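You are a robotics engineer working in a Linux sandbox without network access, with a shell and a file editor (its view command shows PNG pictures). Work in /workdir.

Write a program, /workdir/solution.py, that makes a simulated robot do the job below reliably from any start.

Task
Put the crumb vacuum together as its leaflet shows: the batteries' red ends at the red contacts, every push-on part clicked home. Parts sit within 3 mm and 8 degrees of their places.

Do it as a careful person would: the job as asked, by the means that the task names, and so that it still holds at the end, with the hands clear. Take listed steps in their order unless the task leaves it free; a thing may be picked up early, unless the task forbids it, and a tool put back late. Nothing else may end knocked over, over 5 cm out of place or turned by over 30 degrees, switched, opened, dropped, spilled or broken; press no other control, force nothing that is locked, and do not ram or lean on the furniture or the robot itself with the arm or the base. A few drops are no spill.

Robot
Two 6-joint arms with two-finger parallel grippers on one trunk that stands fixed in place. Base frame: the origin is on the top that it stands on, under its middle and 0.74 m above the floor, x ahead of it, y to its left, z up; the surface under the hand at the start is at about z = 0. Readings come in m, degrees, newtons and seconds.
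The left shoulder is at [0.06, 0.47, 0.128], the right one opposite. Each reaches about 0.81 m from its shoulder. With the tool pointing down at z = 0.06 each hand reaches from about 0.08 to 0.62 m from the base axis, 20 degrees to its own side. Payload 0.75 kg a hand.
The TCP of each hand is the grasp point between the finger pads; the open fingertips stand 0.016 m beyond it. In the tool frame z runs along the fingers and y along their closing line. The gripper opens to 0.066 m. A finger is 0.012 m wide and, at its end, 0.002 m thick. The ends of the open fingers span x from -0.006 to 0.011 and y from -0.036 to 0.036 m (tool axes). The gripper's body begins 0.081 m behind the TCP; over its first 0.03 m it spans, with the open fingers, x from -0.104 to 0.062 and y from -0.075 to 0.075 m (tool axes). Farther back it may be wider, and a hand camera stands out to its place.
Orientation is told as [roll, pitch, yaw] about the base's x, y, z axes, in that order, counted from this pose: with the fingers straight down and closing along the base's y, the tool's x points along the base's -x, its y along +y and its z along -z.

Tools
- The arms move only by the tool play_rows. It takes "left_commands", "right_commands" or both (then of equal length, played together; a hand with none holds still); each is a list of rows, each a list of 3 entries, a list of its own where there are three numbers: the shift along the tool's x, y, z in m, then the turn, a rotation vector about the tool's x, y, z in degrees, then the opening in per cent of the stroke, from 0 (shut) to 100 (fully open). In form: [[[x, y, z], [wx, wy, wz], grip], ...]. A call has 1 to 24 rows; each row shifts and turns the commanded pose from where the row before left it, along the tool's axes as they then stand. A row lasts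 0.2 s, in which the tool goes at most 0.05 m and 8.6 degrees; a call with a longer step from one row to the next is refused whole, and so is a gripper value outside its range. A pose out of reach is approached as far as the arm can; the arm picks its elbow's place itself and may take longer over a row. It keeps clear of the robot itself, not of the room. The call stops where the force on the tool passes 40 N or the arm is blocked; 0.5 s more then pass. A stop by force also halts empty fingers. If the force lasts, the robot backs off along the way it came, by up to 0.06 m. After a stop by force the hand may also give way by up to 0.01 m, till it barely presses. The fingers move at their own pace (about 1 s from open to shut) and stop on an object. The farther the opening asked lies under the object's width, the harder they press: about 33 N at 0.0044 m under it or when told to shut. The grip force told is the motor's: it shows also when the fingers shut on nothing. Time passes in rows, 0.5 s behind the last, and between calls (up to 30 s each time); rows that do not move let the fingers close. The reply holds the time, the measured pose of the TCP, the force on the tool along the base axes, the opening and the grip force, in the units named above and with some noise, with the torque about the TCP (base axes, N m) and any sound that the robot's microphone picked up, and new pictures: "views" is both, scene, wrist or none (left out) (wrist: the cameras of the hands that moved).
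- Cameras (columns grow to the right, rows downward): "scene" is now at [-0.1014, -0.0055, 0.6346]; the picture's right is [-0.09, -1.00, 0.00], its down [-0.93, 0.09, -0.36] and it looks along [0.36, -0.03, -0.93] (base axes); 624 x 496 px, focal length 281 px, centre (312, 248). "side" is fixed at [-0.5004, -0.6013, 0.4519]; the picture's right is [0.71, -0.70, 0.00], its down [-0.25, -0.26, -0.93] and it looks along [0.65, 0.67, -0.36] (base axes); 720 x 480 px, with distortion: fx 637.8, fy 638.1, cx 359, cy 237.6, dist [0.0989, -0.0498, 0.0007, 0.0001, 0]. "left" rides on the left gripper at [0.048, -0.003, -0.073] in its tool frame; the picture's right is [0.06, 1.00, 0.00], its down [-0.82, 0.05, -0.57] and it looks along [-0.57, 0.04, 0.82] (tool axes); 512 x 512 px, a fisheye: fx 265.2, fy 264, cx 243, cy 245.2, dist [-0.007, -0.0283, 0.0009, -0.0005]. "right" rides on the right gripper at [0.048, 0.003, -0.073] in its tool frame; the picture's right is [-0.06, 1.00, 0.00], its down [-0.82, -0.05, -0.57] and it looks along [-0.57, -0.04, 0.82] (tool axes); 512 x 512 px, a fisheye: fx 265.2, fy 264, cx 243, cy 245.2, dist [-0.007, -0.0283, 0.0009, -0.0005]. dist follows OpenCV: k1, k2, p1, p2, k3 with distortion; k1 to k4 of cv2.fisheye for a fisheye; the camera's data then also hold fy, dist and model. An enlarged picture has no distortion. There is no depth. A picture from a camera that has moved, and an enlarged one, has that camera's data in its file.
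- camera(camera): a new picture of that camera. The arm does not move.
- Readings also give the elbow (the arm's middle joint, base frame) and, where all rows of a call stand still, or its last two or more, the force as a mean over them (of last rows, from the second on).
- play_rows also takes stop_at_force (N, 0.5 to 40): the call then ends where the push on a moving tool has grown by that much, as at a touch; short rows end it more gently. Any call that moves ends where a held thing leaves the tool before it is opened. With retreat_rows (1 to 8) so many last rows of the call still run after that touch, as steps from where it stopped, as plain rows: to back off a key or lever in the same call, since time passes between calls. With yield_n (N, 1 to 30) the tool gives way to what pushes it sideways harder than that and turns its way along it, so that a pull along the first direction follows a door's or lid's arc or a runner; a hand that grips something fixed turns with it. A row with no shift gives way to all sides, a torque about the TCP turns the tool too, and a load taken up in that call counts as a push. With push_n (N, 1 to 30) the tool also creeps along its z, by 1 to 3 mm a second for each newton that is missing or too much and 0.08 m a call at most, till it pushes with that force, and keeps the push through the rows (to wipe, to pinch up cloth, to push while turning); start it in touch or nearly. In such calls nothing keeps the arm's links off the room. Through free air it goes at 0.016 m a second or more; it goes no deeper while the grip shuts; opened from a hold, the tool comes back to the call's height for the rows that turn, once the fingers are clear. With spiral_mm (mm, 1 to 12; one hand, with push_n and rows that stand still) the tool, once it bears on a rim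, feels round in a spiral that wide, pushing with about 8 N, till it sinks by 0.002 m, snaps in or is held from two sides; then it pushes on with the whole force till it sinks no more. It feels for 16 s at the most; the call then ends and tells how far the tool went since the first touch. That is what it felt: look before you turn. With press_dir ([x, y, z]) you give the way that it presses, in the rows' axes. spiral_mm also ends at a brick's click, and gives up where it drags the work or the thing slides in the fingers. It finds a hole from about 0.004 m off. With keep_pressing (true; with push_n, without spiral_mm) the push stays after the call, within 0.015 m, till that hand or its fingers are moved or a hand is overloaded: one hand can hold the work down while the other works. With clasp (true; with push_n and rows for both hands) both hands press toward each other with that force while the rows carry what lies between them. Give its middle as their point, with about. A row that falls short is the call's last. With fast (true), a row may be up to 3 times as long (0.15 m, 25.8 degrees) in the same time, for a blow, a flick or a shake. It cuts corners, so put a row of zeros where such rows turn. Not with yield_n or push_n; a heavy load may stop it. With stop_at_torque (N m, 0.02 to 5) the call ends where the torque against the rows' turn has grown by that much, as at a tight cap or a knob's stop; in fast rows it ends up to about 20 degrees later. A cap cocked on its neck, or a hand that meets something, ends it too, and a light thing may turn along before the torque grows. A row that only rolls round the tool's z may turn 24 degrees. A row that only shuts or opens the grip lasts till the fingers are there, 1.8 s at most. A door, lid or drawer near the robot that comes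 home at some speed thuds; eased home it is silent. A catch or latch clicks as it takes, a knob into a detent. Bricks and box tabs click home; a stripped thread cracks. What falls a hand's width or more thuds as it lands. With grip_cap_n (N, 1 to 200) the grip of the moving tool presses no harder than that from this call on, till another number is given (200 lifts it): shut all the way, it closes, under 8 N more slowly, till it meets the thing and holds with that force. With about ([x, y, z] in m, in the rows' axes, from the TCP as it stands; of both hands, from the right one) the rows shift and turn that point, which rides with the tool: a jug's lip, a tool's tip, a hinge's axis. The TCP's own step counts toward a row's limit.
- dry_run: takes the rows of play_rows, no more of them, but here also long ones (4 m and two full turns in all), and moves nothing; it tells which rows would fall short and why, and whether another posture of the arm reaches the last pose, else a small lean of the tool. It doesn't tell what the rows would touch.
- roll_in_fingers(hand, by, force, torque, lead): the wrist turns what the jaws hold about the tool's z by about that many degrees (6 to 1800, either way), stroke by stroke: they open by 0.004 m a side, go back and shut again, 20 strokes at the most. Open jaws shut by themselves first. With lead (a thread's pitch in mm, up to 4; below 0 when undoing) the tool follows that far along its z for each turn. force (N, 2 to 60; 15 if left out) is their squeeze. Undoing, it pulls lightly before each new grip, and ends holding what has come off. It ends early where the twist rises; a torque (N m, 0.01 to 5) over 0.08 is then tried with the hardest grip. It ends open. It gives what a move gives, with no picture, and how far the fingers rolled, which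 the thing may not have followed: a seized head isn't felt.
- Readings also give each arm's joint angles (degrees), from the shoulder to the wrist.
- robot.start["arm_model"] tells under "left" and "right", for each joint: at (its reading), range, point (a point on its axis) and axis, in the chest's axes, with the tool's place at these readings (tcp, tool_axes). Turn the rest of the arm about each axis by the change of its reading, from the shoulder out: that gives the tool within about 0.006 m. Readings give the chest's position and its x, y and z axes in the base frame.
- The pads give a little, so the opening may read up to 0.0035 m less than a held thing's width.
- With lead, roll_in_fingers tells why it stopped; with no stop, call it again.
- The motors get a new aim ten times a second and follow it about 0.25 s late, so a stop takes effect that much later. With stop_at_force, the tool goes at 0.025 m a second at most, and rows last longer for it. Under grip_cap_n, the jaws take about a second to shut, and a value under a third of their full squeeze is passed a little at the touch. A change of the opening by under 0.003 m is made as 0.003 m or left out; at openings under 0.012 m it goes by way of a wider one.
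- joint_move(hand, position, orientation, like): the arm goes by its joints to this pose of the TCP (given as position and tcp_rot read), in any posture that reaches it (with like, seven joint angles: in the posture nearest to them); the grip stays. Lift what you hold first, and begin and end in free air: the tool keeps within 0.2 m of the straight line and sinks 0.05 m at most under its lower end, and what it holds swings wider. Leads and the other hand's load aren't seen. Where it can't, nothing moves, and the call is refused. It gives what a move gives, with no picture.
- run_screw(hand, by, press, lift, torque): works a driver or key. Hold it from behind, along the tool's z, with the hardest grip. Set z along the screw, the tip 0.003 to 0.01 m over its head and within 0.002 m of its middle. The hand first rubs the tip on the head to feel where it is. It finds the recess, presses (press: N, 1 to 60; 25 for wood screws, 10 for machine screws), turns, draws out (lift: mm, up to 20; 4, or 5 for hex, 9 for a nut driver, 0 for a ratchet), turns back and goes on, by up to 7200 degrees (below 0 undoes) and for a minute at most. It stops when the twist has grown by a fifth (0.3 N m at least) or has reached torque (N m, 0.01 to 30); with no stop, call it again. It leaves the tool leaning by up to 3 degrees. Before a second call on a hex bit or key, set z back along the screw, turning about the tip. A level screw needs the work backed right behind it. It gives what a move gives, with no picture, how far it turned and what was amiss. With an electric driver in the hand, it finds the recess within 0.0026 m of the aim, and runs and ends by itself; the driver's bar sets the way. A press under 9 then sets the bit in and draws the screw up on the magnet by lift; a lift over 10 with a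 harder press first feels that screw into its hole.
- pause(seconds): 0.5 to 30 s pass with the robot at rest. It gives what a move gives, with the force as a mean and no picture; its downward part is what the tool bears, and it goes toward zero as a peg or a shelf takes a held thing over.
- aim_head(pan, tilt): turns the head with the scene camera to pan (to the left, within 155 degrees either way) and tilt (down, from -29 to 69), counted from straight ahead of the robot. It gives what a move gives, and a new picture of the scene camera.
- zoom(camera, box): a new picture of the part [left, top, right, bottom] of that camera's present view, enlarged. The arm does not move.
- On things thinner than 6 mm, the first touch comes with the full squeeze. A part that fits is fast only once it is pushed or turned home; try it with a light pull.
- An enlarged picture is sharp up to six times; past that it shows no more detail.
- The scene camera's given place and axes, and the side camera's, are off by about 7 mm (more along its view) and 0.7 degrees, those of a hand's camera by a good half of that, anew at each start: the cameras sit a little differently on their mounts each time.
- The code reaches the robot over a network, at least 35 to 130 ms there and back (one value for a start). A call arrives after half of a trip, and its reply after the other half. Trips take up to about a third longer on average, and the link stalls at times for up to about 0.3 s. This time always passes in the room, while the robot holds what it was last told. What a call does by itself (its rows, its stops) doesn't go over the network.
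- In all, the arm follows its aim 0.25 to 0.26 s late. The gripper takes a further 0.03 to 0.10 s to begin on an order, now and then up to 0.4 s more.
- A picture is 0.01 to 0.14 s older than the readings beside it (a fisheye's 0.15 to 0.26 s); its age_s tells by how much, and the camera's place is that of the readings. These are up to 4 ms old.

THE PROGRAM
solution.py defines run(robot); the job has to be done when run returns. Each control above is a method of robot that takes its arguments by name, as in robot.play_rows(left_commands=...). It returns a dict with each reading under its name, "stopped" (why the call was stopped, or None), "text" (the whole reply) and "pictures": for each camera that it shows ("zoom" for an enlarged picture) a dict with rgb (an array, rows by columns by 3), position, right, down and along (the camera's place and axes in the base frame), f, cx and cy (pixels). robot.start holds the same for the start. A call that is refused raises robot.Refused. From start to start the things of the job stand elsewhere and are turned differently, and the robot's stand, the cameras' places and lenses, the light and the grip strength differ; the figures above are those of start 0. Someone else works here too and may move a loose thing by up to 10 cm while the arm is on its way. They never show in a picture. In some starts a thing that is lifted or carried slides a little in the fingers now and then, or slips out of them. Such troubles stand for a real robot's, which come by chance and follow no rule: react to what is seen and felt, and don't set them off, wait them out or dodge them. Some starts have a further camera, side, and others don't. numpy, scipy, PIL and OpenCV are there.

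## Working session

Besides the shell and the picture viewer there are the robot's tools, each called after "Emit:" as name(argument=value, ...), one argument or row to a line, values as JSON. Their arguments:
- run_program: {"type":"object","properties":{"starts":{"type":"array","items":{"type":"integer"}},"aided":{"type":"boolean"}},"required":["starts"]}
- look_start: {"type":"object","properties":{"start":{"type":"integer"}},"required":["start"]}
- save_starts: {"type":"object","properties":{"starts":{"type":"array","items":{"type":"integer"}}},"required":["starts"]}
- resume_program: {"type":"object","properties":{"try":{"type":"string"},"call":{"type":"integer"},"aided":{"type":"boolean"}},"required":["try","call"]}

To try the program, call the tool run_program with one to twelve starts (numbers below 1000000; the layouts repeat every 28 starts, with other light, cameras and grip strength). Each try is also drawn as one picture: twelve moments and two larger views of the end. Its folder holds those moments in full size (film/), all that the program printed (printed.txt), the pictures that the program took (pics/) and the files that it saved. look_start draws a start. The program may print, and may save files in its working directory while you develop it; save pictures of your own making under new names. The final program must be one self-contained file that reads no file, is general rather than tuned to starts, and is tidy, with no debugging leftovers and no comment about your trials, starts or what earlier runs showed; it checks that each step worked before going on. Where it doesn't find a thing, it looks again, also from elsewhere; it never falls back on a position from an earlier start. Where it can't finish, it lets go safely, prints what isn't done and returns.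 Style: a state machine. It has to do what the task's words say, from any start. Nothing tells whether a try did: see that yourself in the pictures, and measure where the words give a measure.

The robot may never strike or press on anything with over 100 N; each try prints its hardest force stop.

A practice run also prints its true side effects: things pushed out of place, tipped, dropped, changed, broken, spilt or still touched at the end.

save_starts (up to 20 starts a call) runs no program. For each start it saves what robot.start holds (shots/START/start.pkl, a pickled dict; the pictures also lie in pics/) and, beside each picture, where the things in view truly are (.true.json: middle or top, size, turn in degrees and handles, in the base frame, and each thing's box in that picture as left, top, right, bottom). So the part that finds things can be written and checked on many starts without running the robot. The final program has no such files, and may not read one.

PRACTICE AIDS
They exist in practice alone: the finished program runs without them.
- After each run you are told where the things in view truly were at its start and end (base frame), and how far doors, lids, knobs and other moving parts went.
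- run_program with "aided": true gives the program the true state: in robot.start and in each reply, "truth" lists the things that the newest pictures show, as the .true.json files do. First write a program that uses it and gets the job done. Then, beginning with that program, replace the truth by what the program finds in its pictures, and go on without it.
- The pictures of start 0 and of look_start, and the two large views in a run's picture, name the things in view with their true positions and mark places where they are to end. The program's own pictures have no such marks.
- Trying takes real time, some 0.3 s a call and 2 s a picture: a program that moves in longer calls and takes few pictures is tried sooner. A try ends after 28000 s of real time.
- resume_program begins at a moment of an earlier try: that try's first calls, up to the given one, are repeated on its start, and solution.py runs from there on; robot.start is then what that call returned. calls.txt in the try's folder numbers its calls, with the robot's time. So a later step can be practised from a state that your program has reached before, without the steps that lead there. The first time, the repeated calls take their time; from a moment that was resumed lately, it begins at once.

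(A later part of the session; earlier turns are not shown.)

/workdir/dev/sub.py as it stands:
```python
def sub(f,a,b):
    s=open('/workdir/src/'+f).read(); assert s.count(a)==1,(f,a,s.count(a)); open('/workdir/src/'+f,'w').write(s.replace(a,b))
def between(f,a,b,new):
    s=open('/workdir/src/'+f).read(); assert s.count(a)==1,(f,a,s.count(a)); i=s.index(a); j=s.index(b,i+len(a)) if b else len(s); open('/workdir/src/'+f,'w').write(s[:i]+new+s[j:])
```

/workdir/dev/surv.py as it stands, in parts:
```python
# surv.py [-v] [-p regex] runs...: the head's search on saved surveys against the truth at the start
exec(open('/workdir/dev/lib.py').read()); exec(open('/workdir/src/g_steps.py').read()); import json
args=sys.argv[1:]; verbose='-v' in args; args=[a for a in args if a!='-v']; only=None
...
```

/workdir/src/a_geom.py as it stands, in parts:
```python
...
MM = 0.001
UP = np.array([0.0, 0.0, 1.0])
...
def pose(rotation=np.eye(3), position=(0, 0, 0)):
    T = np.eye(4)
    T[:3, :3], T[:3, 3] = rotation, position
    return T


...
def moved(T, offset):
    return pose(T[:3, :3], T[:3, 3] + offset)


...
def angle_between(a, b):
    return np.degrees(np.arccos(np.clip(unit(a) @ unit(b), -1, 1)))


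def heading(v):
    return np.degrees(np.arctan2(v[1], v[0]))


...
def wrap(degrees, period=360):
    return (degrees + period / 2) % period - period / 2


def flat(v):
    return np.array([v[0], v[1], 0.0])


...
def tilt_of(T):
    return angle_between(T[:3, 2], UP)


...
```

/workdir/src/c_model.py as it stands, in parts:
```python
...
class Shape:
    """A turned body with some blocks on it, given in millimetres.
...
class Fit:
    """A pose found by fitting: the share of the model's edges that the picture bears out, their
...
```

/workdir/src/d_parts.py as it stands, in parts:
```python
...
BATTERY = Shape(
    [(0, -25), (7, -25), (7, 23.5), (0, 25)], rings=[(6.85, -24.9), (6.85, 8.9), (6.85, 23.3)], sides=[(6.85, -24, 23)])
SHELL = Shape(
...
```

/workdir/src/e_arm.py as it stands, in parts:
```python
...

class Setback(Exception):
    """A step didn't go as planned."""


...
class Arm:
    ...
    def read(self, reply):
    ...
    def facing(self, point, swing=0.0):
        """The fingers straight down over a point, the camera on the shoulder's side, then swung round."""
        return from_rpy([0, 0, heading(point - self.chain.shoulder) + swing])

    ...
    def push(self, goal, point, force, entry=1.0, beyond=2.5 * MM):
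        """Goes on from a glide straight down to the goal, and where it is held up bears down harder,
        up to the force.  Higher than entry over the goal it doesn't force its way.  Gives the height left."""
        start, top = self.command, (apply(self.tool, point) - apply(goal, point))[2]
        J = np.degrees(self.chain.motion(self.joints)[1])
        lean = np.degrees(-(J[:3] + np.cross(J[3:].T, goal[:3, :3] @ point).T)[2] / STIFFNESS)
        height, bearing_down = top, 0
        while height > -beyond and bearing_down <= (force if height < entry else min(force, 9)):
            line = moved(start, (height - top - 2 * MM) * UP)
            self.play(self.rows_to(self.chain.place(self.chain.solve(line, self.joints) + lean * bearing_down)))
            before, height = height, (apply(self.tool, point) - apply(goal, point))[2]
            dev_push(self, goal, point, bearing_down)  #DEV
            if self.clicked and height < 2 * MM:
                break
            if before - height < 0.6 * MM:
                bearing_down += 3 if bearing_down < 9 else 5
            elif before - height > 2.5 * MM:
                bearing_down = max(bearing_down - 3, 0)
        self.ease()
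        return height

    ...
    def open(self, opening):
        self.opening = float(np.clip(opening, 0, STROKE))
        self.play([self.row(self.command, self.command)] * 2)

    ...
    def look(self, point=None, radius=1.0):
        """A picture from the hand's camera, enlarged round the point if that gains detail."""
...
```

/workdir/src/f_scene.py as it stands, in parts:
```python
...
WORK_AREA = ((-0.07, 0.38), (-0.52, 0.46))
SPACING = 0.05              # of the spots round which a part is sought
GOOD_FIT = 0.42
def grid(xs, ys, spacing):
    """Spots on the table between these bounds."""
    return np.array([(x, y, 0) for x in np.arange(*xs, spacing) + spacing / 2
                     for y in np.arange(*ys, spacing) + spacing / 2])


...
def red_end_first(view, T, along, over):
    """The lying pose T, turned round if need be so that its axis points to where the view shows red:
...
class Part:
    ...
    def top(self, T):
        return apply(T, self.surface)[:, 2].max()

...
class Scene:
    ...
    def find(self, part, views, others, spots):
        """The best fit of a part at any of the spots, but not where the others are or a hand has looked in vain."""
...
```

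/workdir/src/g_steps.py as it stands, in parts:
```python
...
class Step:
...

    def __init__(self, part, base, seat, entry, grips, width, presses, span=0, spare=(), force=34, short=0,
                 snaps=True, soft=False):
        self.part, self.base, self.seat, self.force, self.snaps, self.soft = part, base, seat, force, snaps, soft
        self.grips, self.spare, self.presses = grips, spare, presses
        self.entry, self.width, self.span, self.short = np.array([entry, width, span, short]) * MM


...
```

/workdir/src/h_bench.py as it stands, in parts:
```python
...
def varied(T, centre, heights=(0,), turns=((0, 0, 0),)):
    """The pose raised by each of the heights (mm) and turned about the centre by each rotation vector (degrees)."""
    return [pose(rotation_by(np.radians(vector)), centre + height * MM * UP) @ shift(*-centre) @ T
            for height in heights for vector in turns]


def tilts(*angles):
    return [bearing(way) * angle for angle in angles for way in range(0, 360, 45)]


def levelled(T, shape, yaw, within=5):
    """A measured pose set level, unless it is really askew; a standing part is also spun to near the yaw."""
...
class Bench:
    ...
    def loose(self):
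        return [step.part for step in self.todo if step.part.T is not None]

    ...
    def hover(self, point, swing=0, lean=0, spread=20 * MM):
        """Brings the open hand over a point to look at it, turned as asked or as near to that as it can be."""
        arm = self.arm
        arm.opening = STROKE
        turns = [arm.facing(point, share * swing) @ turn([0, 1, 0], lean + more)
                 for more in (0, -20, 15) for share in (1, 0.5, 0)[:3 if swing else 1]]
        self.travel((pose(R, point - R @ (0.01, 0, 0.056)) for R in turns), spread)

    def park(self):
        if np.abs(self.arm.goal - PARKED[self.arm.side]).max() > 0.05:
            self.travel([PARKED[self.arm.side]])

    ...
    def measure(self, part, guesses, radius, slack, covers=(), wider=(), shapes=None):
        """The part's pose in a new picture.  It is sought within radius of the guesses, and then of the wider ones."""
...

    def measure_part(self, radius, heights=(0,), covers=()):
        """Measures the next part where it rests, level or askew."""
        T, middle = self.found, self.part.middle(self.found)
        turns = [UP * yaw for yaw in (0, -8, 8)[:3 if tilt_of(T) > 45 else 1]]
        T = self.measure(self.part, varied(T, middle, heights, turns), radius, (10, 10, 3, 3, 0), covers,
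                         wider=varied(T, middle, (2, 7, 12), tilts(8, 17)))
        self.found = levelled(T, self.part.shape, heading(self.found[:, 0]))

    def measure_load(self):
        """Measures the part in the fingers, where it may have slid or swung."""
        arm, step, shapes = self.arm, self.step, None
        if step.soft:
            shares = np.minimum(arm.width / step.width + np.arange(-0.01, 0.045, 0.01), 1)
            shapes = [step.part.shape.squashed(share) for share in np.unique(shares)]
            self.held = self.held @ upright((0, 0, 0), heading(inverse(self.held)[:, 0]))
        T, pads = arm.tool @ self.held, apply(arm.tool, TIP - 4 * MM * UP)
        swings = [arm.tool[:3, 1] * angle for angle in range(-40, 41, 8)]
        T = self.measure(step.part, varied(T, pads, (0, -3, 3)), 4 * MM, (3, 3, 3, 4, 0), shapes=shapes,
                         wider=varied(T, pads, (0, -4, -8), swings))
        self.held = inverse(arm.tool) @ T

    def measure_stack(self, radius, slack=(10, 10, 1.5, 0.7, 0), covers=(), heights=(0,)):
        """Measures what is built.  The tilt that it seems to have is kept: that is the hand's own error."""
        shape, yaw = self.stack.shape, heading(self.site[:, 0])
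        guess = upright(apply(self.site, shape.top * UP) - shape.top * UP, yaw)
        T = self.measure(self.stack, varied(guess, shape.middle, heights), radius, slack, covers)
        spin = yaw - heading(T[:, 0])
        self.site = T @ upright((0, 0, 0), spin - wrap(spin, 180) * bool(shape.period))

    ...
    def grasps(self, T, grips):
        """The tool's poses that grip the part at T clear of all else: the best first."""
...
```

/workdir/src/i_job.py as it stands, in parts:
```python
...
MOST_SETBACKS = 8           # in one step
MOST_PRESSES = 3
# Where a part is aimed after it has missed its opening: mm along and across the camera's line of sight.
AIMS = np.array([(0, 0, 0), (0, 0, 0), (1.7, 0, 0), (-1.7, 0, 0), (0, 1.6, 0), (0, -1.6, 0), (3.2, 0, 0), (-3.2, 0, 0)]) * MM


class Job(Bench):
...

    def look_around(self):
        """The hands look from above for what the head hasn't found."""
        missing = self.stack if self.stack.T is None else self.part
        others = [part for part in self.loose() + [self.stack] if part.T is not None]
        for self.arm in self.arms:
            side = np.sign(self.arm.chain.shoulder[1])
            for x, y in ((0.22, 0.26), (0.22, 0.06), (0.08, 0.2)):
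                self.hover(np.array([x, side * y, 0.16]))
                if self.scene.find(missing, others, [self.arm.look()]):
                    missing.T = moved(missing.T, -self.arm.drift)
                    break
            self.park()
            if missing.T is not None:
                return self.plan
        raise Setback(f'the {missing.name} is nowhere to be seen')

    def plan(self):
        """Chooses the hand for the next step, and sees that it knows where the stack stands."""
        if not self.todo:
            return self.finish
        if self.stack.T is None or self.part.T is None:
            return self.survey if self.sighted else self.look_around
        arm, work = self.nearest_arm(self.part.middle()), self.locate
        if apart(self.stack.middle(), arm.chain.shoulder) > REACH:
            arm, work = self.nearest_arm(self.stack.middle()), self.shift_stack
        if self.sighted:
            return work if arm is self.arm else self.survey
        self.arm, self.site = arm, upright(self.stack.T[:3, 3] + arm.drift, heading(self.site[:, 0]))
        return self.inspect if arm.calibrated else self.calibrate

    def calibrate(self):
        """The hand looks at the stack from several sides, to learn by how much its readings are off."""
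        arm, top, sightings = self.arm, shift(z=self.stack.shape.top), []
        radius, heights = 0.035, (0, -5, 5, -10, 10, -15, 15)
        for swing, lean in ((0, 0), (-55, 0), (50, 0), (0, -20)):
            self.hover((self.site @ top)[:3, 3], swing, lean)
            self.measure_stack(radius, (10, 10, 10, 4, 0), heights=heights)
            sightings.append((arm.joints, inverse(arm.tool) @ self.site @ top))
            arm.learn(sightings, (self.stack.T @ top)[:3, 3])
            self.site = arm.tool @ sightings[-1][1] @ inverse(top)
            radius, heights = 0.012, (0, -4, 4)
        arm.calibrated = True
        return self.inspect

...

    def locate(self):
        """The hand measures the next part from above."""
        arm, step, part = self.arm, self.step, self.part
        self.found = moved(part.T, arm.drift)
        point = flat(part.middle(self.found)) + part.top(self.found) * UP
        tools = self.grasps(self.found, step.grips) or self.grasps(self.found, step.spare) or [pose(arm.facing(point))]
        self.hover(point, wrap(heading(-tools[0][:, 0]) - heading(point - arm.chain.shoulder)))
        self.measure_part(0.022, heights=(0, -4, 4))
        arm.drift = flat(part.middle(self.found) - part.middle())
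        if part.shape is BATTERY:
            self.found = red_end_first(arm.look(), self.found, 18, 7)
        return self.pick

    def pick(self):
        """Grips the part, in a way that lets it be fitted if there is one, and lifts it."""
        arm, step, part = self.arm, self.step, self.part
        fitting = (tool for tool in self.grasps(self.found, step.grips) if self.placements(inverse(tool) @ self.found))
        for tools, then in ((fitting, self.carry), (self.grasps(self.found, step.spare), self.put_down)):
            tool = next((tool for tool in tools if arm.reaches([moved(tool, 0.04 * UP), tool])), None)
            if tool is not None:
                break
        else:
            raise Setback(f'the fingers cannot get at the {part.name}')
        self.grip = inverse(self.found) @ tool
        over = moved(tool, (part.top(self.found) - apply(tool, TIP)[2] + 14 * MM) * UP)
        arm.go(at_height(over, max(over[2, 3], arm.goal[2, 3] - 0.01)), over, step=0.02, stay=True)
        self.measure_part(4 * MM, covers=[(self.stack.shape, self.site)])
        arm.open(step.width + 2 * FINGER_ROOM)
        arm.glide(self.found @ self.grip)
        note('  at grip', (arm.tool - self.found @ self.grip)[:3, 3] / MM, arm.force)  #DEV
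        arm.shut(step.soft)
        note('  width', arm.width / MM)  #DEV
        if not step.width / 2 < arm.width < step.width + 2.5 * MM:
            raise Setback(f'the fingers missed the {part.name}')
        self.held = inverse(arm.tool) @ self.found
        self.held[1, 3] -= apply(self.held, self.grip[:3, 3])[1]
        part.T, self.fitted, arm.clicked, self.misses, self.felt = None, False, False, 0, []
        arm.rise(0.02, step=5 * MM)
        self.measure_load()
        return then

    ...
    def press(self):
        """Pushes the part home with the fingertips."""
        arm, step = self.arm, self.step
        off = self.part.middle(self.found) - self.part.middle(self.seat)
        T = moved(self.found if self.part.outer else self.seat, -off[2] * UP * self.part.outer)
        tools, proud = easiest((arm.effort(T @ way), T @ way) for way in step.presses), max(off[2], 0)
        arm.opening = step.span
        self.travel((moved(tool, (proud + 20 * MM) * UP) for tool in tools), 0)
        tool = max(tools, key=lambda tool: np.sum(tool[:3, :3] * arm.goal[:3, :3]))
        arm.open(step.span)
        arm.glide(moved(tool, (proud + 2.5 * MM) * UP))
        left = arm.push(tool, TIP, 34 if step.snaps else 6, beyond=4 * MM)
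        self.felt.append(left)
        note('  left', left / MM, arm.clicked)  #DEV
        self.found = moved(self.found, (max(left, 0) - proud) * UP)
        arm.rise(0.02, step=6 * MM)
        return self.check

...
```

```bash
cd /workdir && python3 - <<'E'
exec(open('/workdir/dev/sub.py').read())
between('d_parts.py',"MOTOR = Shape(","BATTERY = ","""MOTOR = Shape(
    [(0, -18), (1.4, -18), (1.4, 0), (11.3, 0), (12, 0.7), (12, 25.3), (11, 26), (0, 26)],
    rings=[(11.9, 0.6), (12, 22.5), (11.9, 25.4), (11, 26), (1.3, -17.7)], sides=[(12, 2, 25), (1.3, -17, -1)])
""")
E
sed -n '/\[98\] carry motor/,$p' runs/032_start3/log.txt | grep -v -E '^ +(find|head)|^tray|glide' | cut -c1-330 | head -96
```

```text
== [98] carry motor t=850 call=514 cpu=346
  fit#67 motor sup 0.67 n 249 at [224.5  -4.3 118.2] d [-0.8 -0.3 -0.3] tilt 0.6 true [224.  -2. 117.] 1
  fit#68 dust pot sup 0.72 n 496 at [225.5   0.2  45.4] d [-0.7  1.8  0.4] tilt 0.3 true [222.   0.  21.] 0
== [99] insert motor t=858 call=519 cpu=349
    push F0:13.9(0.2,0.0|4N) F0:12.7(0.3,0.2|4N) F0:12.8(0.5,0.6|4N) F3:12.9(0.8,1.1|8N)
  left 12.911 False
== [100] carry motor t=874 call=534 cpu=350
  fit#69 motor sup 0.65 n 241 at [224.4  -2.5 117.4] d [ 0.3  0.2 -0.3] tilt 1.1 true [223.   0. 116.] 1
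  fit#70 dust pot sup 0.70 n 498 at [225.5   0.4  45.4] d [-0.1  0.4 -0. ] tilt 0.3 true [222.   1.  21.] 0
== [101] insert motor t=877 call=539 cpu=352
    push F0:13.5(0.7,0.2|3N) F0:13.2(0.9,0.5|4N) F3:13.0(0.4,0.3|8N)
  left 13.038 False
== [102] carry motor t=894 call=555 cpu=353
  fit#71 motor sup 0.67 n 237 at [223.5  -2.2 117. ] d [ 0.6  0.4 -0.1] tilt 0.6 true [223.   0. 116.] 0
  fit#72 dust pot sup 0.70 n 503 at [225.4   0.2  45.5] d [-0.2 -0.   0.1] tilt 0.3 true [222.   1.  21.] 0
== [103] insert motor t=898 call=560 cpu=355
    push F0:12.6(0.0,-0.4|3N) F0:12.5(0.2,0.0|6N) F3:4.5(-2.8,-1.4|3N) F0:1.8(-0.2,0.1|3N) F0:-0.1(0.0,0.0|4N)
  left -0.081 False
== [104] check motor t=916 call=578 cpu=355
  fit#73 dust pot sup 0.70 n 719 at [226.   -1.1  45.4] d [ 0.5 -1.1 -0.1] tilt 0.3 true [222.   0.  21.] 0
  fit#74 motor sup 0.72 n 274 at [225.7  -1.7  81.5] d [2.6 0.1 1. ] tilt 0.5 true [222.   0.  80.] 0
  sits [-0.37 -0.45  1.04] 0.286
== [105] accept motor t=926 call=584 cpu=358
  red 0.422 -0.266
  red 0.477 -0.267
== [106] plan first battery t=926 call=585 cpu=358
== [107] locate first battery t=926 call=585 cpu=358
  fit#75 first battery sup 0.88 n 46 at [ 106.1 -147.1   12.6] d [ 0.5 -0.8  1.6] tilt 89.0 true [ 103. -147.   11.] 90
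  red 0.377 -0.29
== [108] pick first battery t=936 call=591 cpu=359
  fit#76 first battery sup 0.86 n 66 at [ 105.9 -148.3   12.3] d [-0.2 -1.2 -0.3] tilt 88.3 true [ 103. -147.   11.] 90
  at grip [ 0.03 -0.15 -0.86] [-0.5  1.5  2.8]
  width 12.6
  fit#77 first battery sup 0.90 n 44 at [ 105.3 -150.2   33.2] d [-0.4  0.1 -0.2] tilt 88.9 true [ 103. -150.   32.] 90
== [109] carry first battery t=952 call=608 cpu=360
  fit#78 first battery sup 0.86 n 42 at [232.9  23.5 114.6] d [-0.5  0.6 -1.5] tilt 88.1 true [229.  25. 115.] 91
  fit#79 dust pot sup 0.62 n 509 at [226.5  -1.1  51.5] d [0.3 0.2 0. ] tilt 0.0 true [222.   0.  21.] 0
== [110] insert first battery t=961 call=614 cpu=361
    push F0:13.0(-0.2,-0.4|2N) F0:11.3(-0.3,-0.8|3N) F0:10.7(-0.2,-0.7|3N) F3:6.8(-1.1,-2.5|2N) F0:6.5(-1.3,-2.4|2N) F3:4.3(-1.2,-0.9|4N) F3:3.0(-1.2,-1.0|2N) F3:2.7(-1.1,-0.8|3N)
  left 2.663 False
== [111] check first battery t=980 call=633 cpu=362
  fit#80 dust pot sup 0.66 n 564 at [225.9  -1.4  52.2] d [-0.5 -0.2  0.7] tilt 0.4 true [222.   0.  21.] 0
  fit#81 first battery sup 0.74 n 75 at [233.6  24.7  86.9] d [-0.1  0.1  3.6] tilt 89.0 true [230.  28.  82.] 90
  sits [-0.46 -0.56  3.64] 1.458
== [112] press first battery t=986 call=638 cpu=363
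    push F0:4.4(0.5,0.3|2N) F0:2.0(0.2,-0.6|3N) F0:0.1(0.0,-0.3|4N) F0:0.1(0.1,-0.1|8N) F3:-0.1(-0.0,-0.1|10N) F6:-0.1(-0.1,-0.4|5N)
  left -0.065 False
== [113] check first battery t=1006 call=658 cpu=364
  fit#82 dust pot sup 0.67 n 565 at [226.1   0.9  50.9] d [-0.   2.6 -1.3] tilt 0.6 true [222.   0.  21.] 0
  fit#83 first battery sup 0.72 n 75 at [233.6  25.9  86.2] d [0.1 1.2 4.2] tilt 89.0 true [230.  28.  82.] 90
  sits [-0.87 -1.39  4.17] 2.493
== [114] accept first battery t=1008 call=663 cpu=365
== [115] plan second battery t=1008 call=663 cpu=365
== [116] locate second battery t=1008 call=663 cpu=365
  fit#84 second battery sup 0.92 n 45 at [ 105.9 -199.2   12.3] d [-0.8 -0.7  1.3] tilt 89.0 true [ 103. -199.   11.] 90
  red 0.399 -0.302
== [117] pick second battery t=1016 call=668 cpu=366
  fit#85 second battery sup 0.85 n 67 at [ 106.1 -199.6   12.1] d [ 0.2 -0.4 -0.1] tilt 88.4 true [ 103. -199.   11.] 90
  at grip [ 0.06 -0.21 -0.17] [-0.1  0.8  2.7]
  width 12.3
  fit#86 second battery sup 0.91 n 44 at [ 106.1 -201.5   33.2] d [-0.8  0.  -0.2] tilt 88.8 true [ 104. -201.   32.] 90
== [118] carry second battery t=1030 call=684 cpu=367
  fit#87 second battery sup 0.85 n 44 at [217.  -29.5 112.6] d [ 0.5  0.3 -0.2] tilt 90.5 true [213. -28. 112.] 92
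  fit#88 dust pot sup 0.66 n 501 at [225.9  -1.3  51.2] d [-0.5 -1.7  0.4] tilt 0.1 true [222.   0.  21.] 0
== [119] insert second battery t=1036 call=689 cpu=368
    push F0:12.6(0.2,0.3|3N) F0:11.9(0.2,0.1|2N) F0:11.2(0.2,0.5|2N) F0:9.2(-0.1,-0.3|2N) F0:8.3(-0.1,-0.1|3N) F0:7.3(-0.1,0.2|2N) F0:5.3(-0.4,-0.6|3N) F0:4.6(-0.3,-0.1|3N) F0:4.1(-0.2,-0.0|3N) F3:1.2(0.1,-0.2|3N) F0:0.9(0.1,-0.2|6N) F3:0.8(0.1,0.1|11N)
  left 0.75 False
== [120] check second battery t=1058 call=713 cpu=368
  fit#89 dust pot sup 0.69 n 1024 at [226.1  -0.9  51.6] d [0.2 0.3 0.4] tilt 0.1 true [222.   0.  21.] 0
  fit#90 second battery sup 0.62 n 72 at [218.2 -28.8  83.6] d [ 0.4 -0.6  1.1] tilt 88.4 true [214. -27.  82.] 90
  sits [ 0.41 -1.05  1.11] 0.373
== [121] accept second battery t=1064 call=718 cpu=370
== [122] plan top shell t=1064 call=718 cpu=370
== [123] locate top shell t=1064 call=718 cpu=370
  fit#91 top shell sup 0.76 n 305 at [ 240.7 -302.    28. ] d [-4.9  0.6 -1.2] tilt 0.4 true [ 238. -299.   29.] 0
== [124] pick top shell t=1070 call=722 cpu=371
  fit#92 top shell sup 0.80 n 346 at [ 240.2 -301.8   28. ] d [-0.3  0.3  0. ] tilt 0.2 true [ 238. -299.   29.] 0
  at grip [-0.06  0.37 -0.71] [ 0.6 -0.1  3.8]
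  width 39.5
  fit#93 top shell sup 0.82 n 352 at [ 238.3 -303.7   48. ] d [0.3 0.1 0.4] tilt 0.4 true [ 236. -301.   49.] 0
== [125] carry top shell t=1086 call=738 cpu=372
  fit#94 top shell sup 0.82 n 351 at [232.2  16.3 135.1] d [-0.2  0.8 -0.7] tilt 0.8 true [227.  18. 135.] 1
  fit#95 dust pot sup 0.80 n 115 at [226.1  -1.   51.6] d [ 0.   0.1 -0. ] tilt 0.1 true [222.   0.  21.] 0
== [126] insert top shell t=1093 call=743 cpu=374
    push F0:5.8(-0.4,-0.5|2N) F0:5.1(-0.1,-0.2|3N) F0:5.0(-0.1,-0.2|3N) F3:3.1(-0.5,-0.0|5N) F3:1.4(-0.2,-0.2|3N) F3:1.0(-0.1,-0.4|8N) F6:1.0(-0.1,-0.3|8N) F9:0.9(0.0,-0.2|10N) F14:0.9(0.0,-0.1|14N) F19:0.8(0.1,0.1|18N) F24:0.7(0.1,0.1|18N) F29:0.7(0.1,0.2|22N) F34:-0.2(-0.0,0.1|27N)!
  left -0.18 True
== [127] check top shell t=1120 call=771 cpu=375
  fit#96 top shell sup 0.73 n 303 at [226.7  -1.4  93.7] d [ 2.8 -0.7 -0.9] tilt 0.2 true [222.   1.  94.] 0
  sits [ 0.5  -0.52 -0.86] 0.059
== [128] accept top shell t=1122 call=775 cpu=375
  fit#97 dust pot sup 0.87 n 350 at [226.3  -1.3  59.6] d [-0.2  0.2  0.5] tilt 0.2 true [222.   1.  21.] 0
== [129] plan push button t=1122 call=776 cpu=376
== [130] locate push button t=1122 call=776 cpu=376
  fit#98 push button sup 0.82 n 209 at [  12.9 -269.    11.4] d [6.7 3.5 1.4] tilt 0.7 true [  11. -269.   10.] 0
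== [131] pick push button t=1130 call=780 cpu=378
  fit#99 push button sup 0.84 n 383 at [  12.9 -268.8   11.4] d [0.1 0.1 0. ] tilt 0.6 true [  11. -269.   10.] 0
```

```bash
cd /workdir && python3 - <<'E'
exec(open('/workdir/dev/sub.py').read())
sub('d_parts.py',"[(0, -25), (7, -25), (7, 23.5), (0, 25)], rings=[(6.85, -24.9), (6.85, 8.9), (6.85, 23.3)], sides=[(6.85, -24, 23)])",
"[(0, -25), (6.85, -25), (6.85, 23.5), (0, 25)],\n    rings=[(6.85, -24.9), (6.85, 8.9), (6.85, 23.3)], sides=[(6.85, -24, 23)])")
sub('d_parts.py',"[(0, -18), (1.4, -18), (1.4, 0),","[(0, -18), (1.3, -18), (1.3, 0),")
sub('e_arm.py',"""            if self.clicked and height < 2 * MM:
""","""            if self.clicked and height < 2 * MM or self.force[2] > 33:
""")
sub('e_arm.py',"class Setback(","FULL_PUSH = 44              # N asked of the joints; friction takes a part of it\n\n\nclass Setback(")
sub('e_arm.py',"T * MM\n\n\nFULL_PUSH","T * MM\nFULL_PUSH")
sub('g_steps.py',"force=34, short=0,\n                 snaps","force=FULL_PUSH,\n                 short=0, snaps")
sub('i_job.py',"34 if step.snaps else 6","FULL_PUSH if step.snaps else 6")
between('h_bench.py',"    def measure_part(","    def measure_load",'''    def measure_part(self, radius, heights=(0,), covers=(), others=()):
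        """Measures the next part where it rests, level or askew, or in one of some other poses.  The size of
        a lying part tells too little of its distance, so that is kept close to the heights given."""
        T, middle = self.found, self.part.middle(self.found)
        lies = tilt_of(T) > 45
        guesses = varied(T, middle, heights, [UP * yaw for yaw in (0, -8, 8)[:3 if lies else 1]]) + list(others)
        T = self.measure(self.part, guesses, radius, (10, 10, 0.5 if lies else 3, 3, 0), covers,
                         wider=varied(T, middle, (2, 7, 12), tilts(8, 17)))
        self.found = levelled(T, self.part.shape, heading(self.found[:, 0]))

''')
between('i_job.py',"    def locate(self):","    def pick(self):",'''    def locate(self):
        """The hand measures the next part from above, and looks again if the head had it the wrong way round."""
        arm, step, part = self.arm, self.step, self.part
        self.found = before = moved(part.T, arm.drift)
        spot = flat(part.middle(before))
        point = spot + part.top(before) * UP
        tools = self.grasps(before, step.grips) or self.grasps(before, step.spare) or [pose(arm.facing(point))]
        self.hover(point, wrap(heading(-tools[0][:, 0]) - heading(point - arm.chain.shoulder)))
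        part.not_at.append(part.middle())
        if len(part.rests) > 1:
            floor = spot + self.scene.floor(part.middle()) * UP
            self.measure_part(0.025, others=[moved(rest, floor) for rest in part.rests])
        else:
            self.measure_part(0.025, heights=(0, -4, 4))
        part.not_at.clear()
        if part.shape is BATTERY:
            self.found = red_end_first(arm.look(), self.found, 17, 7)
        arm.drift = flat(part.middle(self.found) - part.middle())
        part.T = moved(self.found, -arm.drift)
        return self.locate if angle_between(self.found[:3, 2], before[:3, 2]) > 30 else self.pick

''')
between('i_job.py',"    def look_around(self):","    def plan(self):",'''    def look_around(self):
        """The hands look from above for what the head hasn't found."""
        missing = self.stack if self.stack.T is None else self.part
        others = [part for part in self.loose() + [self.stack] if part.T is not None]
        missing.not_at.clear()
        best, spots = Fit(None, GOOD_FIT), grid(*WORK_AREA, SPACING)
        for self.arm in self.arms:
            side = np.sign(self.arm.chain.shoulder[1])
            for x, y in LOOKOUTS:
                if best.support < SURE_FIT:
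                    self.hover(np.array([x, side * y, 0.14]))
                    near = spots[np.linalg.norm(spots - (x, side * y, 0), axis=1) < 0.16]
                    found = self.scene.find(missing, [self.arm.look()], others, near)
                    if found.support > best.support:
                        best, missing.T = found, moved(found.T, -self.arm.drift)
            self.park()
        if missing.T is None:
            raise Setback(f'the {missing.name} is nowhere to be seen')
        return self.plan

''')
sub('i_job.py',"MOST_PRESSES = 3\n","MOST_PRESSES = 3\nSURE_FIT = 0.65\nLOOKOUTS = (0.26, 0.3), (0.24, 0.06), (0.08, 0.18), (0.05, 0.33)\n")
sub('i_job.py',"""        radius, heights = 0.035, (0, -5, 5, -10, 10, -15, 15)
        for swing, lean in ((0, 0), (-55, 0), (50, 0), (0, -20)):
            self.hover((self.site @ top)[:3, 3], swing, lean)
            self.measure_stack(radius, (10, 10, 10, 4, 0), heights=heights)
""","""        radius, heights = 0.045, (0, -5, 5, -10, 10, -15, 15)
        for swing, lean in ((0, 0), (-55, 0), (50, 0), (0, -20)):
            self.hover((self.site @ top)[:3, 3], swing, lean)
            self.stack.not_at.append(self.stack.middle())
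            self.measure_stack(radius, (10, 10, 10, 4, 0), heights=heights)
            self.stack.not_at.clear()
""")
E
python3 dev/refit.py 031 battery '(10,10,3,3,0)' | cut -c1-150 | head -12; ./build.sh; grep -B3 -A6 'SETBACK locate' runs/032_start11/log.txt runs/032_start0/log.txt | cut -c1-200 | grep -v find
```

```text
2 first battery locate old 0.87 [ 112.  -191.3    7.3] new 0.86 [ 111.9 -191.3   10.5] tilt 88.2 [ 108. -190.   11.]
3 first battery pick old 0.83 [ 112.  -192.1    8.5] new 0.85 [ 112.2 -192.1   10.9] tilt 87.6 [ 108. -190.   11.]
4 first battery pick old 0.90 [ 111.8 -192.7   29.7] new 0.88 [ 112.  -192.6   31.7] tilt 89.0 [ 108. -191.   31.]
5 first battery carry old 0.75 [196.5  11.1 111.4] new 0.76 [196.3  11.1 113.5] tilt 89.2 [191.  14. 114.]
8 first battery check old 0.62 [199.2  12.3  85.1] new 0.73 [198.8  14.4  80.1] tilt 90.6 [194.  16.  82.]
10 first battery check old 0.64 [199.8  12.   86.1] new 0.67 [198.6  13.6  82.8] tilt 86.8 [194.  16.  82.]
12 first battery check old 0.67 [200.   12.3  85.8] new 0.68 [198.9  14.   82.2] tilt 87.2 [194.  16.  82.]
14 first battery check old 0.68 [200.3  12.7  85.9] new 0.67 [199.3  14.4  82.3] tilt 87.9 [194.  17.  82.]
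16 first battery check old 0.63 [201.8  12.1  86.8] new 0.66 [199.9  13.5  84. ] tilt 89.2 [194.  17.  82.]
17 first battery pick old 0.69 [200.3  15.6  84.6] new 0.70 [198.7  15.8  86.2] tilt 87.5 [194.  17.  82.]
18 first battery pick old 0.74 [200.3  15.4  99.1] new 0.78 [200.2  15.1  97.8] tilt 88.7 [195.  17.  98.]
19 first battery carry old 0.75 [197.1  11.8 102.7] new 0.74 [195.5  12.1 104.6] tilt 92.5 [190.  14. 105.]
1788 solution.py
runs/032_start11/log.txt-== [13] locate inlet valve t=138 call=67 cpu=64
runs/032_start11/log.txt-  fit#8 inlet valve sup 0.13 n 236 at [ 22.8 176.1   4.7] d [ -9.4 -25.   -0.3] tilt 0.6 true [124. 213.   9.] 0
runs/032_start11/log.txt-  fit#9 inlet valve sup 0.14 n 179 at [ -1.9 184.6  17.5] d [-34.1 -16.4  10.5] tilt 17.1 true [124. 213.   9.] 0
runs/032_start11/log.txt:!! SETBACK locate the inlet valve is not where it was expected @ measure:1266 < measure_part:1272 < locate:1455
runs/032_start11/log.txt-== [14] recover inlet valve t=146 call=71 cpu=65
runs/032_start11/log.txt-== [15] survey inlet valve t=150 call=74 cpu=65
runs/032_start11/log.txt-tray left 0.491 [ 0.14  0.23 -0.  ] 2.025
runs/032_start11/log.txt-tray right 0.496 [ 0.15 -0.25  0.  ] -0.269
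--
runs/032_start0/log.txt-== [30] locate inlet valve t=280 call=144 cpu=122
runs/032_start0/log.txt-  fit#17 inlet valve sup 0.10 n 249 at [ 47.7 152.5  14. ] d [ -7.3 -21.1   5. ] tilt 0.4 true [ 94. 194.   9.] 0
runs/032_start0/log.txt-  fit#18 inlet valve sup 0.13 n 162 at [ 16.6 167.7  20.6] d [-38.4  -6.    9.6] tilt 8.4 true [ 94. 194.   9.] 0
runs/032_start0/log.txt:!! SETBACK locate the inlet valve is not where it was expected @ measure:1266 < measure_part:1272 < locate:1455
runs/032_start0/log.txt-== [31] recover inlet valve t=287 call=148 cpu=123
runs/032_start0/log.txt-== [32] survey inlet valve t=291 call=151 cpu=123
runs/032_start0/log.txt-tray left 0.677 [0.17 0.25 0.  ] 1.942
runs/032_start0/log.txt-tray right 0.614 [ 0.18 -0.24 -0.  ] 1.883
```

Emit:
run_program(
  starts=[0,11,13,26,9,16],
  aided=true,
)

```text
start 0: the program ran to its end; ended at 1033 s after 853 calls; force stops 0; side effects: none; picture: runs/033_start0/film.png
truly, at the start (base frame, m): dust pot middle [0.231, 0.002, 0.021], turned 79.0 degrees; mesh filter middle [0.197, 0.175, 0.01], turned 61.0 degrees; fan wheel middle [0.082, 0.256, 0.013], turned 76.0 degrees; small motor middle [0.017, -0.262, 0.012], turned 48.0 degrees; red-tipped battery middle [0.102, -0.158, 0.011], turned -87.0 degrees; red-tipped battery middle [0.105, -0.208, 0.011], turned -87.0 degrees; inlet valve middle [0.045, 0.151, 0.009], turned 132.0 degrees; fan housing middle [0.215, 0.32, 0.02], turned -87.0 degrees; battery deck middle [0.237, -0.179, 0.019], turned -87.0 degrees; top shell middle [0.244, -0.303, 0.029], turned -87.0 degrees; push button middle [0.075, -0.334, 0.014], turned -117.0 degrees; crumb vacuum leaflet middle [0.464, 0.071, 0.133], turned -95.0 degrees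; green parts tray middle [0.181, -0.244, 0.011], turned -87.0 degrees; green parts tray middle [0.158, 0.255, 0.007], turned -87.0 degrees; yellow cloth middle [0.319, -0.551, 0.019], its own corners [[0.415, -0.625, 0.001], [0.371, -0.531, 0.001], [0.205, -0.461, 0.001], [0.344, -0.548, 0.047]], 27% lying open
truly, at the end (base frame, m): dust pot middle [0.23, 0.007, 0.021], turned 79.0 degrees; mesh filter middle [0.23, 0.008, 0.035], turned 110.0 degrees; fan wheel middle [0.23, 0.007, 0.055], turned 91.0 degrees; small motor middle [0.23, 0.007, 0.08], turned 110.0 degrees; red-tipped battery middle [0.218, -0.019, 0.082], turned -113.0 degrees; red-tipped battery middle [0.241, 0.033, 0.082], turned 66.0 degrees; inlet valve middle [0.23, 0.007, 0.017], turned -119.0 degrees; fan housing middle [0.23, 0.007, 0.05], turned -108.0 degrees; battery deck middle [0.23, 0.007, 0.076], turned -113.0 degrees; top shell middle [0.23, 0.007, 0.094], turned -22.0 degrees; push button middle [0.23, 0.007, 0.117], turned -133.0 degrees; yellow cloth middle [0.319, -0.551, 0.019], its own corners [[0.415, -0.625, 0.001], [0.371, -0.531, 0.001], [0.205, -0.461, 0.001], [0.344, -0.548, 0.047]], 27% lying open; green duster middle [0.298, 0.554, 0.013], its own corners [[0.252, 0.494, 0.006], [0.265, 0.502, 0.013], [0.239, 0.519, 0.007], [0.295, 0.487, 0.013]], 29% lying open; green parts tray middle [0.158, 0.255, 0.007], turned -87.0 degrees; green parts tray middle [0.179, -0.243, 0.011], turned -86.0 degrees; crumb vacuum leaflet middle [0.464, 0.071, 0.133], turned -95.0 degrees
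Setback in "carry": the dust pot is not where it was expected
The crumb vacuum is put together.

start 11: the program ran to its end; ended at 958 s after 799 calls; force stops 0; side effects: none; picture: runs/033_start11/film.png
truly, at the start (base frame, m): dust pot middle [0.258, 0.022, 0.021], turned -22.0 degrees; mesh filter middle [0.212, 0.195, 0.01], turned -88.0 degrees; fan wheel middle [0.078, 0.313, 0.013], turned -88.0 degrees; small motor middle [0.216, -0.446, 0.012], turned -164.0 degrees; red-tipped battery middle [0.094, -0.136, 0.011], turned -90.0 degrees; red-tipped battery middle [0.094, -0.186, 0.011], turned -90.0 degrees; inlet valve middle [0.04, 0.203, 0.009], turned -54.0 degrees; fan housing middle [0.208, 0.319, 0.02], turned -88.0 degrees; battery deck middle [0.228, -0.163, 0.019], turned -90.0 degrees; top shell middle [0.228, -0.287, 0.029], turned -90.0 degrees; push button middle [0.15, -0.31, 0.014], turned -88.0 degrees; crumb vacuum leaflet middle [0.484, 0.046, 0.133], turned -79.0 degrees; green parts tray middle [0.168, -0.225, 0.011], turned -90.0 degrees; green parts tray middle [0.15, 0.255, 0.007], turned -88.0 degrees
truly, at the end (base frame, m): dust pot middle [0.255, 0.021, 0.021], turned -23.0 degrees; mesh filter middle [0.254, 0.021, 0.035], turned -67.0 degrees; fan wheel middle [0.255, 0.021, 0.055], turned -68.0 degrees; small motor middle [0.255, 0.021, 0.08], turned 83.0 degrees; red-tipped battery middle [0.264, 0.048, 0.082], turned 75.0 degrees; red-tipped battery middle [0.245, -0.005, 0.082], turned -109.0 degrees; inlet valve middle [0.255, 0.021, 0.018], turned 39.0 degrees; fan housing middle [0.255, 0.021, 0.05], turned -108.0 degrees; battery deck middle [0.255, 0.021, 0.076], turned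 -109.0 degrees; top shell middle [0.255, 0.021, 0.094], turned -69.0 degrees; push button middle [0.255, 0.021, 0.117], turned -77.0 degrees; yellow cloth middle [0.319, -0.551, 0.019], its own corners [[0.415, -0.626, 0.001], [0.371, -0.531, 0.001], [0.204, -0.462, 0.001], [0.344, -0.548, 0.047]], 27% lying open; green duster middle [0.298, 0.554, 0.013], its own corners [[0.252, 0.494, 0.006], [0.265, 0.502, 0.013], [0.239, 0.519, 0.007], [0.295, 0.487, 0.013]], 29% lying open; green parts tray middle [0.15, 0.255, 0.007], turned -88.0 degrees; green parts tray middle [0.168, -0.226, 0.011], turned -90.0 degrees
truly, parts that move: brown box right lid wing turns from 90 (shut) to 0 (open) degrees: 0 at the start, 0 to 0 on the way, 0 at the end
Setback in "insert": something is in the way of the right hand
Setback in "insert": something is in the way of the right hand
The crumb vacuum is put together.

start 13: the program ran to its end; ended at 790 s after 698 calls; force stops 0; side effects: none; picture: runs/033_start13/film.png
truly, at the start (base frame, m): dust pot middle [0.189, 0.017, 0.021], turned 85.0 degrees; mesh filter middle [0.179, 0.177, 0.01], turned -88.0 degrees; fan wheel middle [0.069, 0.295, 0.013], turned 43.0 degrees; small motor middle [0.154, -0.363, 0.022], turned 110.0 degrees; red-tipped battery middle [0.104, -0.146, 0.011], turned -84.0 degrees; red-tipped battery middle [0.109, -0.196, 0.011], turned -84.0 degrees; inlet valve middle [0.093, 0.179, 0.009], turned 8.0 degrees; fan housing middle [0.174, 0.301, 0.02], turned -88.0 degrees; battery deck middle [0.243, -0.15, 0.019], turned 27.0 degrees; top shell middle [0.252, -0.283, 0.029], turned -84.0 degrees; push button middle [0.113, -0.296, 0.014], turned 100.0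 degrees; crumb vacuum leaflet middle [0.457, 0.029, 0.133], turned -87.0 degrees; green parts tray middle [0.186, -0.228, 0.011], turned -84.0 degrees; green parts tray middle [0.117, 0.237, 0.007], turned -88.0 degrees; yellow cloth middle [0.319, -0.551, 0.019], its own corners [[0.415, -0.625, 0.001], [0.371, -0.531, 0.001], [0.205, -0.461, 0.001], [0.344, -0.548, 0.047]], 27% lying open; blue parts tray middle [0.338, -0.14, -0.22], turned -90.0 degrees
truly, at the end (base frame, m): dust pot middle [0.188, 0.016, 0.021], turned 85.0 degrees; mesh filter middle [0.188, 0.015, 0.035], turned -78.0 degrees; fan wheel middle [0.188, 0.016, 0.055], turned 63.0 degrees; small motor middle [0.188, 0.016, 0.08], turned 134.0 degrees; red-tipped battery middle [0.194, 0.043, 0.082], turned 77.0 degrees; red-tipped battery middle [0.182, -0.012, 0.082], turned -103.0 degrees; inlet valve middle [0.189, 0.016, 0.018], turned 25.0 degrees; fan housing middle [0.188, 0.016, 0.05], turned -106.0 degrees; battery deck middle [0.188, 0.016, 0.076], turned 77.0 degrees; top shell middle [0.188, 0.016, 0.094], turned -60.0 degrees; push button middle [0.189, 0.016, 0.118], turned 118.0 degrees; yellow cloth middle [0.319, -0.551, 0.019], its own corners [[0.415, -0.625, 0.001], [0.371, -0.531, 0.001], [0.205, -0.461, 0.001], [0.344, -0.548, 0.047]], 27% lying open; green duster middle [0.298, 0.554, 0.013], its own corners [[0.252, 0.494, 0.006], [0.265, 0.502, 0.013], [0.239, 0.519, 0.007], [0.295, 0.487, 0.013]], 29% lying open; green parts tray middle [0.187, -0.231, 0.011], turned -83.0 degrees; green parts tray middle [0.117, 0.237, 0.007], turned -88.0 degrees
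The crumb vacuum is put together.

start 26: the program ran to its end; ended at 819 s after 642 calls; force stops 0; side effects: none; picture: runs/033_start26/film.png
truly, at the start (base frame, m): dust pot middle [0.254, 0.014, 0.021], turned -166.0 degrees; mesh filter middle [0.181, 0.173, 0.01], turned -5.0 degrees; fan wheel middle [0.071, 0.342, 0.013], turned 94.0 degrees; small motor middle [0.064, -0.245, 0.016], turned -42.0 degrees; red-tipped battery middle [0.108, -0.151, 0.011], turned -88.0 degrees; red-tipped battery middle [0.109, -0.201, 0.011], turned -88.0 degrees; inlet valve middle [0.099, 0.234, 0.009], turned 49.0 degrees; fan housing middle [0.228, 0.307, 0.02], turned -90.0 degrees; battery deck middle [0.243, -0.174, 0.019], turned -88.0 degrees; top shell middle [0.264, -0.303, 0.029], turned -176.0 degrees; push button middle [0.067, -0.32, 0.014], turned -8.0 degrees; crumb vacuum leaflet middle [0.48, 0.008, 0.133], turned -92.0 degrees; green parts tray middle [0.185, -0.238, 0.011], turned -88.0 degrees; green parts tray middle [0.168, 0.245, 0.007], turned -90.0 degrees; yellow cloth middle [0.319, -0.551, 0.019], its own corners [[0.415, -0.625, 0.001], [0.371, -0.531, 0.001], [0.205, -0.461, 0.001], [0.344, -0.548, 0.047]], 27% lying open
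truly, at the end (base frame, m): dust pot middle [0.158, 0.017, 0.021], turned -166.0 degrees; mesh filter middle [0.158, 0.016, 0.035], turned -78.0 degrees; fan wheel middle [0.071, 0.342, 0.013], turned 94.0 degrees; small motor middle [0.064, -0.245, 0.016], turned -42.0 degrees; red-tipped battery middle [0.108, -0.151, 0.011], turned -88.0 degrees; red-tipped battery middle [0.109, -0.201, 0.011], turned -88.0 degrees; inlet valve middle [0.158, 0.017, 0.017], turned 44.0 degrees; fan housing middle [0.158, 0.017, 0.05], turned -170.0 degrees; battery deck middle [0.243, -0.174, 0.019], turned -88.0 degrees; top shell middle [0.264, -0.303, 0.029], turned -176.0 degrees; push button middle [0.067, -0.32, 0.014], turned -8.0 degrees; green duster middle [0.298, 0.554, 0.013], its own corners [[0.252, 0.494, 0.006], [0.265, 0.502, 0.013], [0.239, 0.519, 0.007], [0.295, 0.487, 0.013]], 29% lying open; yellow cloth middle [0.319, -0.551, 0.019], its own corners [[0.415, -0.625, 0.001], [0.371, -0.531, 0.001], [0.205, -0.461, 0.001], [0.344, -0.548, 0.047]], 27% lying open; green parts tray middle [0.185, -0.238, 0.011], turned -88.0 degrees; green parts tray middle [0.168, 0.245, 0.007], turned -90.0 degrees
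Setback in "calibrate": the dust pot is not where it was expected
Setback in "carry": the dust pot is not where it was expected
Setback in "pick": the fingers cannot get at the fan wheel
Setback in "pick": the fingers cannot get at the fan wheel
Setback in "pick": the fingers cannot get at the fan wheel
Setback in "pick": the fingers cannot get at the fan wheel
Setback in "pick": the fingers cannot get at the fan wheel
Setback in "pick": the fingers cannot get at the fan wheel
Setback in "pick": the fingers cannot get at the fan wheel
Setback in "pick": the fingers cannot get at the fan wheel
Setback in "pick": the fingers cannot get at the fan wheel
Not done: fan wheel, battery deck, motor, first battery, second battery, top shell, push button

start 9: the program ran to its end; ended at 872 s after 741 calls; force stops 0; side effects: none; picture: runs/033_start9/film.png
truly, at the start (base frame, m): dust pot middle [0.17, -0.018, 0.021], turned -111.0 degrees; mesh filter middle [0.214, 0.138, 0.01], turned -93.0 degrees; fan wheel middle [0.091, 0.268, 0.013], turned -93.0 degrees; small motor middle [0.143, -0.295, 0.016], turned -157.0 degrees; red-tipped battery middle [0.094, -0.186, 0.011], turned -90.0 degrees; red-tipped battery middle [0.094, -0.236, 0.011], turned -90.0 degrees; inlet valve middle [0.092, 0.115, 0.009], turned -8.0 degrees; fan housing middle [0.221, 0.262, 0.02], turned -93.0 degrees; battery deck middle [0.228, -0.213, 0.019], turned -90.0 degrees; top shell middle [0.228, -0.337, 0.029], turned -90.0 degrees; push button middle [0.153, -0.258, 0.014], turned 170.0 degrees; crumb vacuum leaflet middle [0.484, -0.031, 0.133], turned -72.0 degrees; green parts tray middle [0.158, 0.204, 0.007], turned -93.0 degrees; green parts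 tray middle [0.168, -0.275, 0.011], turned -90.0 degrees
truly, at the end (base frame, m): dust pot middle [0.17, -0.019, 0.021], turned -110.0 degrees; mesh filter middle [0.171, -0.02, 0.035], turned -81.0 degrees; fan wheel middle [0.17, -0.02, 0.055], turned -89.0 degrees; small motor middle [0.17, -0.019, 0.08], turned 144.0 degrees; red-tipped battery middle [0.166, -0.047, 0.082], turned -100.0 degrees; red-tipped battery middle [0.174, 0.008, 0.082], turned 79.0 degrees; inlet valve middle [0.171, -0.019, 0.018], turned -2.0 degrees; fan housing middle [0.17, -0.019, 0.05], turned -124.0 degrees; battery deck middle [0.17, -0.019, 0.076], turned -99.0 degrees; top shell middle [0.17, -0.019, 0.094], turned -60.0 degrees; push button middle [0.17, -0.019, 0.117], turned -169.0 degrees; green duster middle [0.298, 0.504, 0.013], its own corners [[0.252, 0.444, 0.006], [0.265, 0.452, 0.013], [0.239, 0.469, 0.007], [0.295, 0.437, 0.013]], 29% lying open; yellow cloth middle [0.318, -0.602, 0.019], its own corners [[0.415, -0.676, 0.001], [0.371, -0.581, 0.001], [0.205, -0.511, 0.001], [0.344, -0.598, 0.047]], 27% lying open; green parts tray middle [0.168, -0.277, 0.011], turned -90.0 degrees; green parts tray middle [0.158, 0.204, 0.007], turned -93.0 degrees
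Setback in "locate": the inlet valve is not where it was expected
Setback in "locate": the motor is not where it was expected
The crumb vacuum is put together.

start 16: the program ran to its end; ended at 672 s after 557 calls; force stops 0; side effects: none; picture: runs/033_start16/film.png
truly, at the start (base frame, m): dust pot middle [0.202, 0.028, 0.021], turned -71.0 degrees; mesh filter middle [0.228, 0.183, 0.01], turned -90.0 degrees; fan wheel middle [0.086, 0.343, 0.013], turned -120.0 degrees; small motor middle [0.016, -0.325, 0.012], turned 21.0 degrees; red-tipped battery middle [0.099, -0.154, 0.011], turned -90.0 degrees; red-tipped battery middle [0.098, -0.204, 0.011], turned -90.0 degrees; inlet valve middle [0.135, 0.201, 0.009], turned 145.0 degrees; fan housing middle [0.228, 0.307, 0.02], turned -90.0 degrees; battery deck middle [0.233, -0.183, 0.019], turned -90.0 degrees; top shell middle [0.232, -0.307, 0.029], turned -90.0 degrees; push button middle [0.133, -0.354, 0.014], turned -75.0 degrees; crumb vacuum leaflet middle [0.475, 0.021, 0.133], turned -97.0 degrees; green parts tray middle [0.168, 0.245, 0.007], turned -90.0 degrees; green parts tray middle [0.172, -0.245, 0.011], turned -90.0 degrees
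truly, at the end (base frame, m): dust pot middle [0.151, 0.018, 0.021], turned -69.0 degrees; mesh filter middle [0.151, 0.017, 0.035], turned -81.0 degrees; fan wheel middle [0.086, 0.343, 0.013], turned -120.0 degrees; small motor middle [0.016, -0.325, 0.012], turned 21.0 degrees; red-tipped battery middle [0.099, -0.154, 0.011], turned -90.0 degrees; red-tipped battery middle [0.098, -0.204, 0.011], turned -90.0 degrees; inlet valve middle [0.152, 0.017, 0.018], turned 140.0 degrees; fan housing middle [0.151, 0.018, 0.05], turned -118.0 degrees; battery deck middle [0.233, -0.183, 0.019], turned -90.0 degrees; top shell middle [0.232, -0.307, 0.029], turned -90.0 degrees; push button middle [0.133, -0.354, 0.014], turned -75.0 degrees; yellow cloth middle [0.319, -0.551, 0.019], its own corners [[0.415, -0.625, 0.001], [0.371, -0.531, 0.001], [0.205, -0.461, 0.001], [0.344, -0.548, 0.047]], 27% lying open; green duster middle [0.298, 0.554, 0.013], its own corners [[0.252, 0.494, 0.006], [0.265, 0.502, 0.013], [0.239, 0.519, 0.007], [0.295, 0.487, 0.013]], 29% lying open; green parts tray middle [0.172, -0.245, 0.011], turned -90.0 degrees; green parts tray middle [0.168, 0.245, 0.007], turned -90.0 degrees
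Setback in "calibrate": the dust pot is not where it was expected
Setback in "pick": the fingers cannot get at the fan wheel
Setback in "pick": the fingers cannot get at the fan wheel
Setback in "pick": the fingers cannot get at the fan wheel
Setback in "pick": the fingers cannot get at the fan wheel
Setback in "pick": the fingers cannot get at the fan wheel
Setback in "pick": the fingers cannot get at the fan wheel
Setback in "pick": the fingers cannot get at the fan wheel
Setback in "pick": the fingers cannot get at the fan wheel
Setback in "pick": the fingers cannot get at the fan wheel
Not done: fan wheel, battery deck, motor, first battery, second battery, top shell, push button
```

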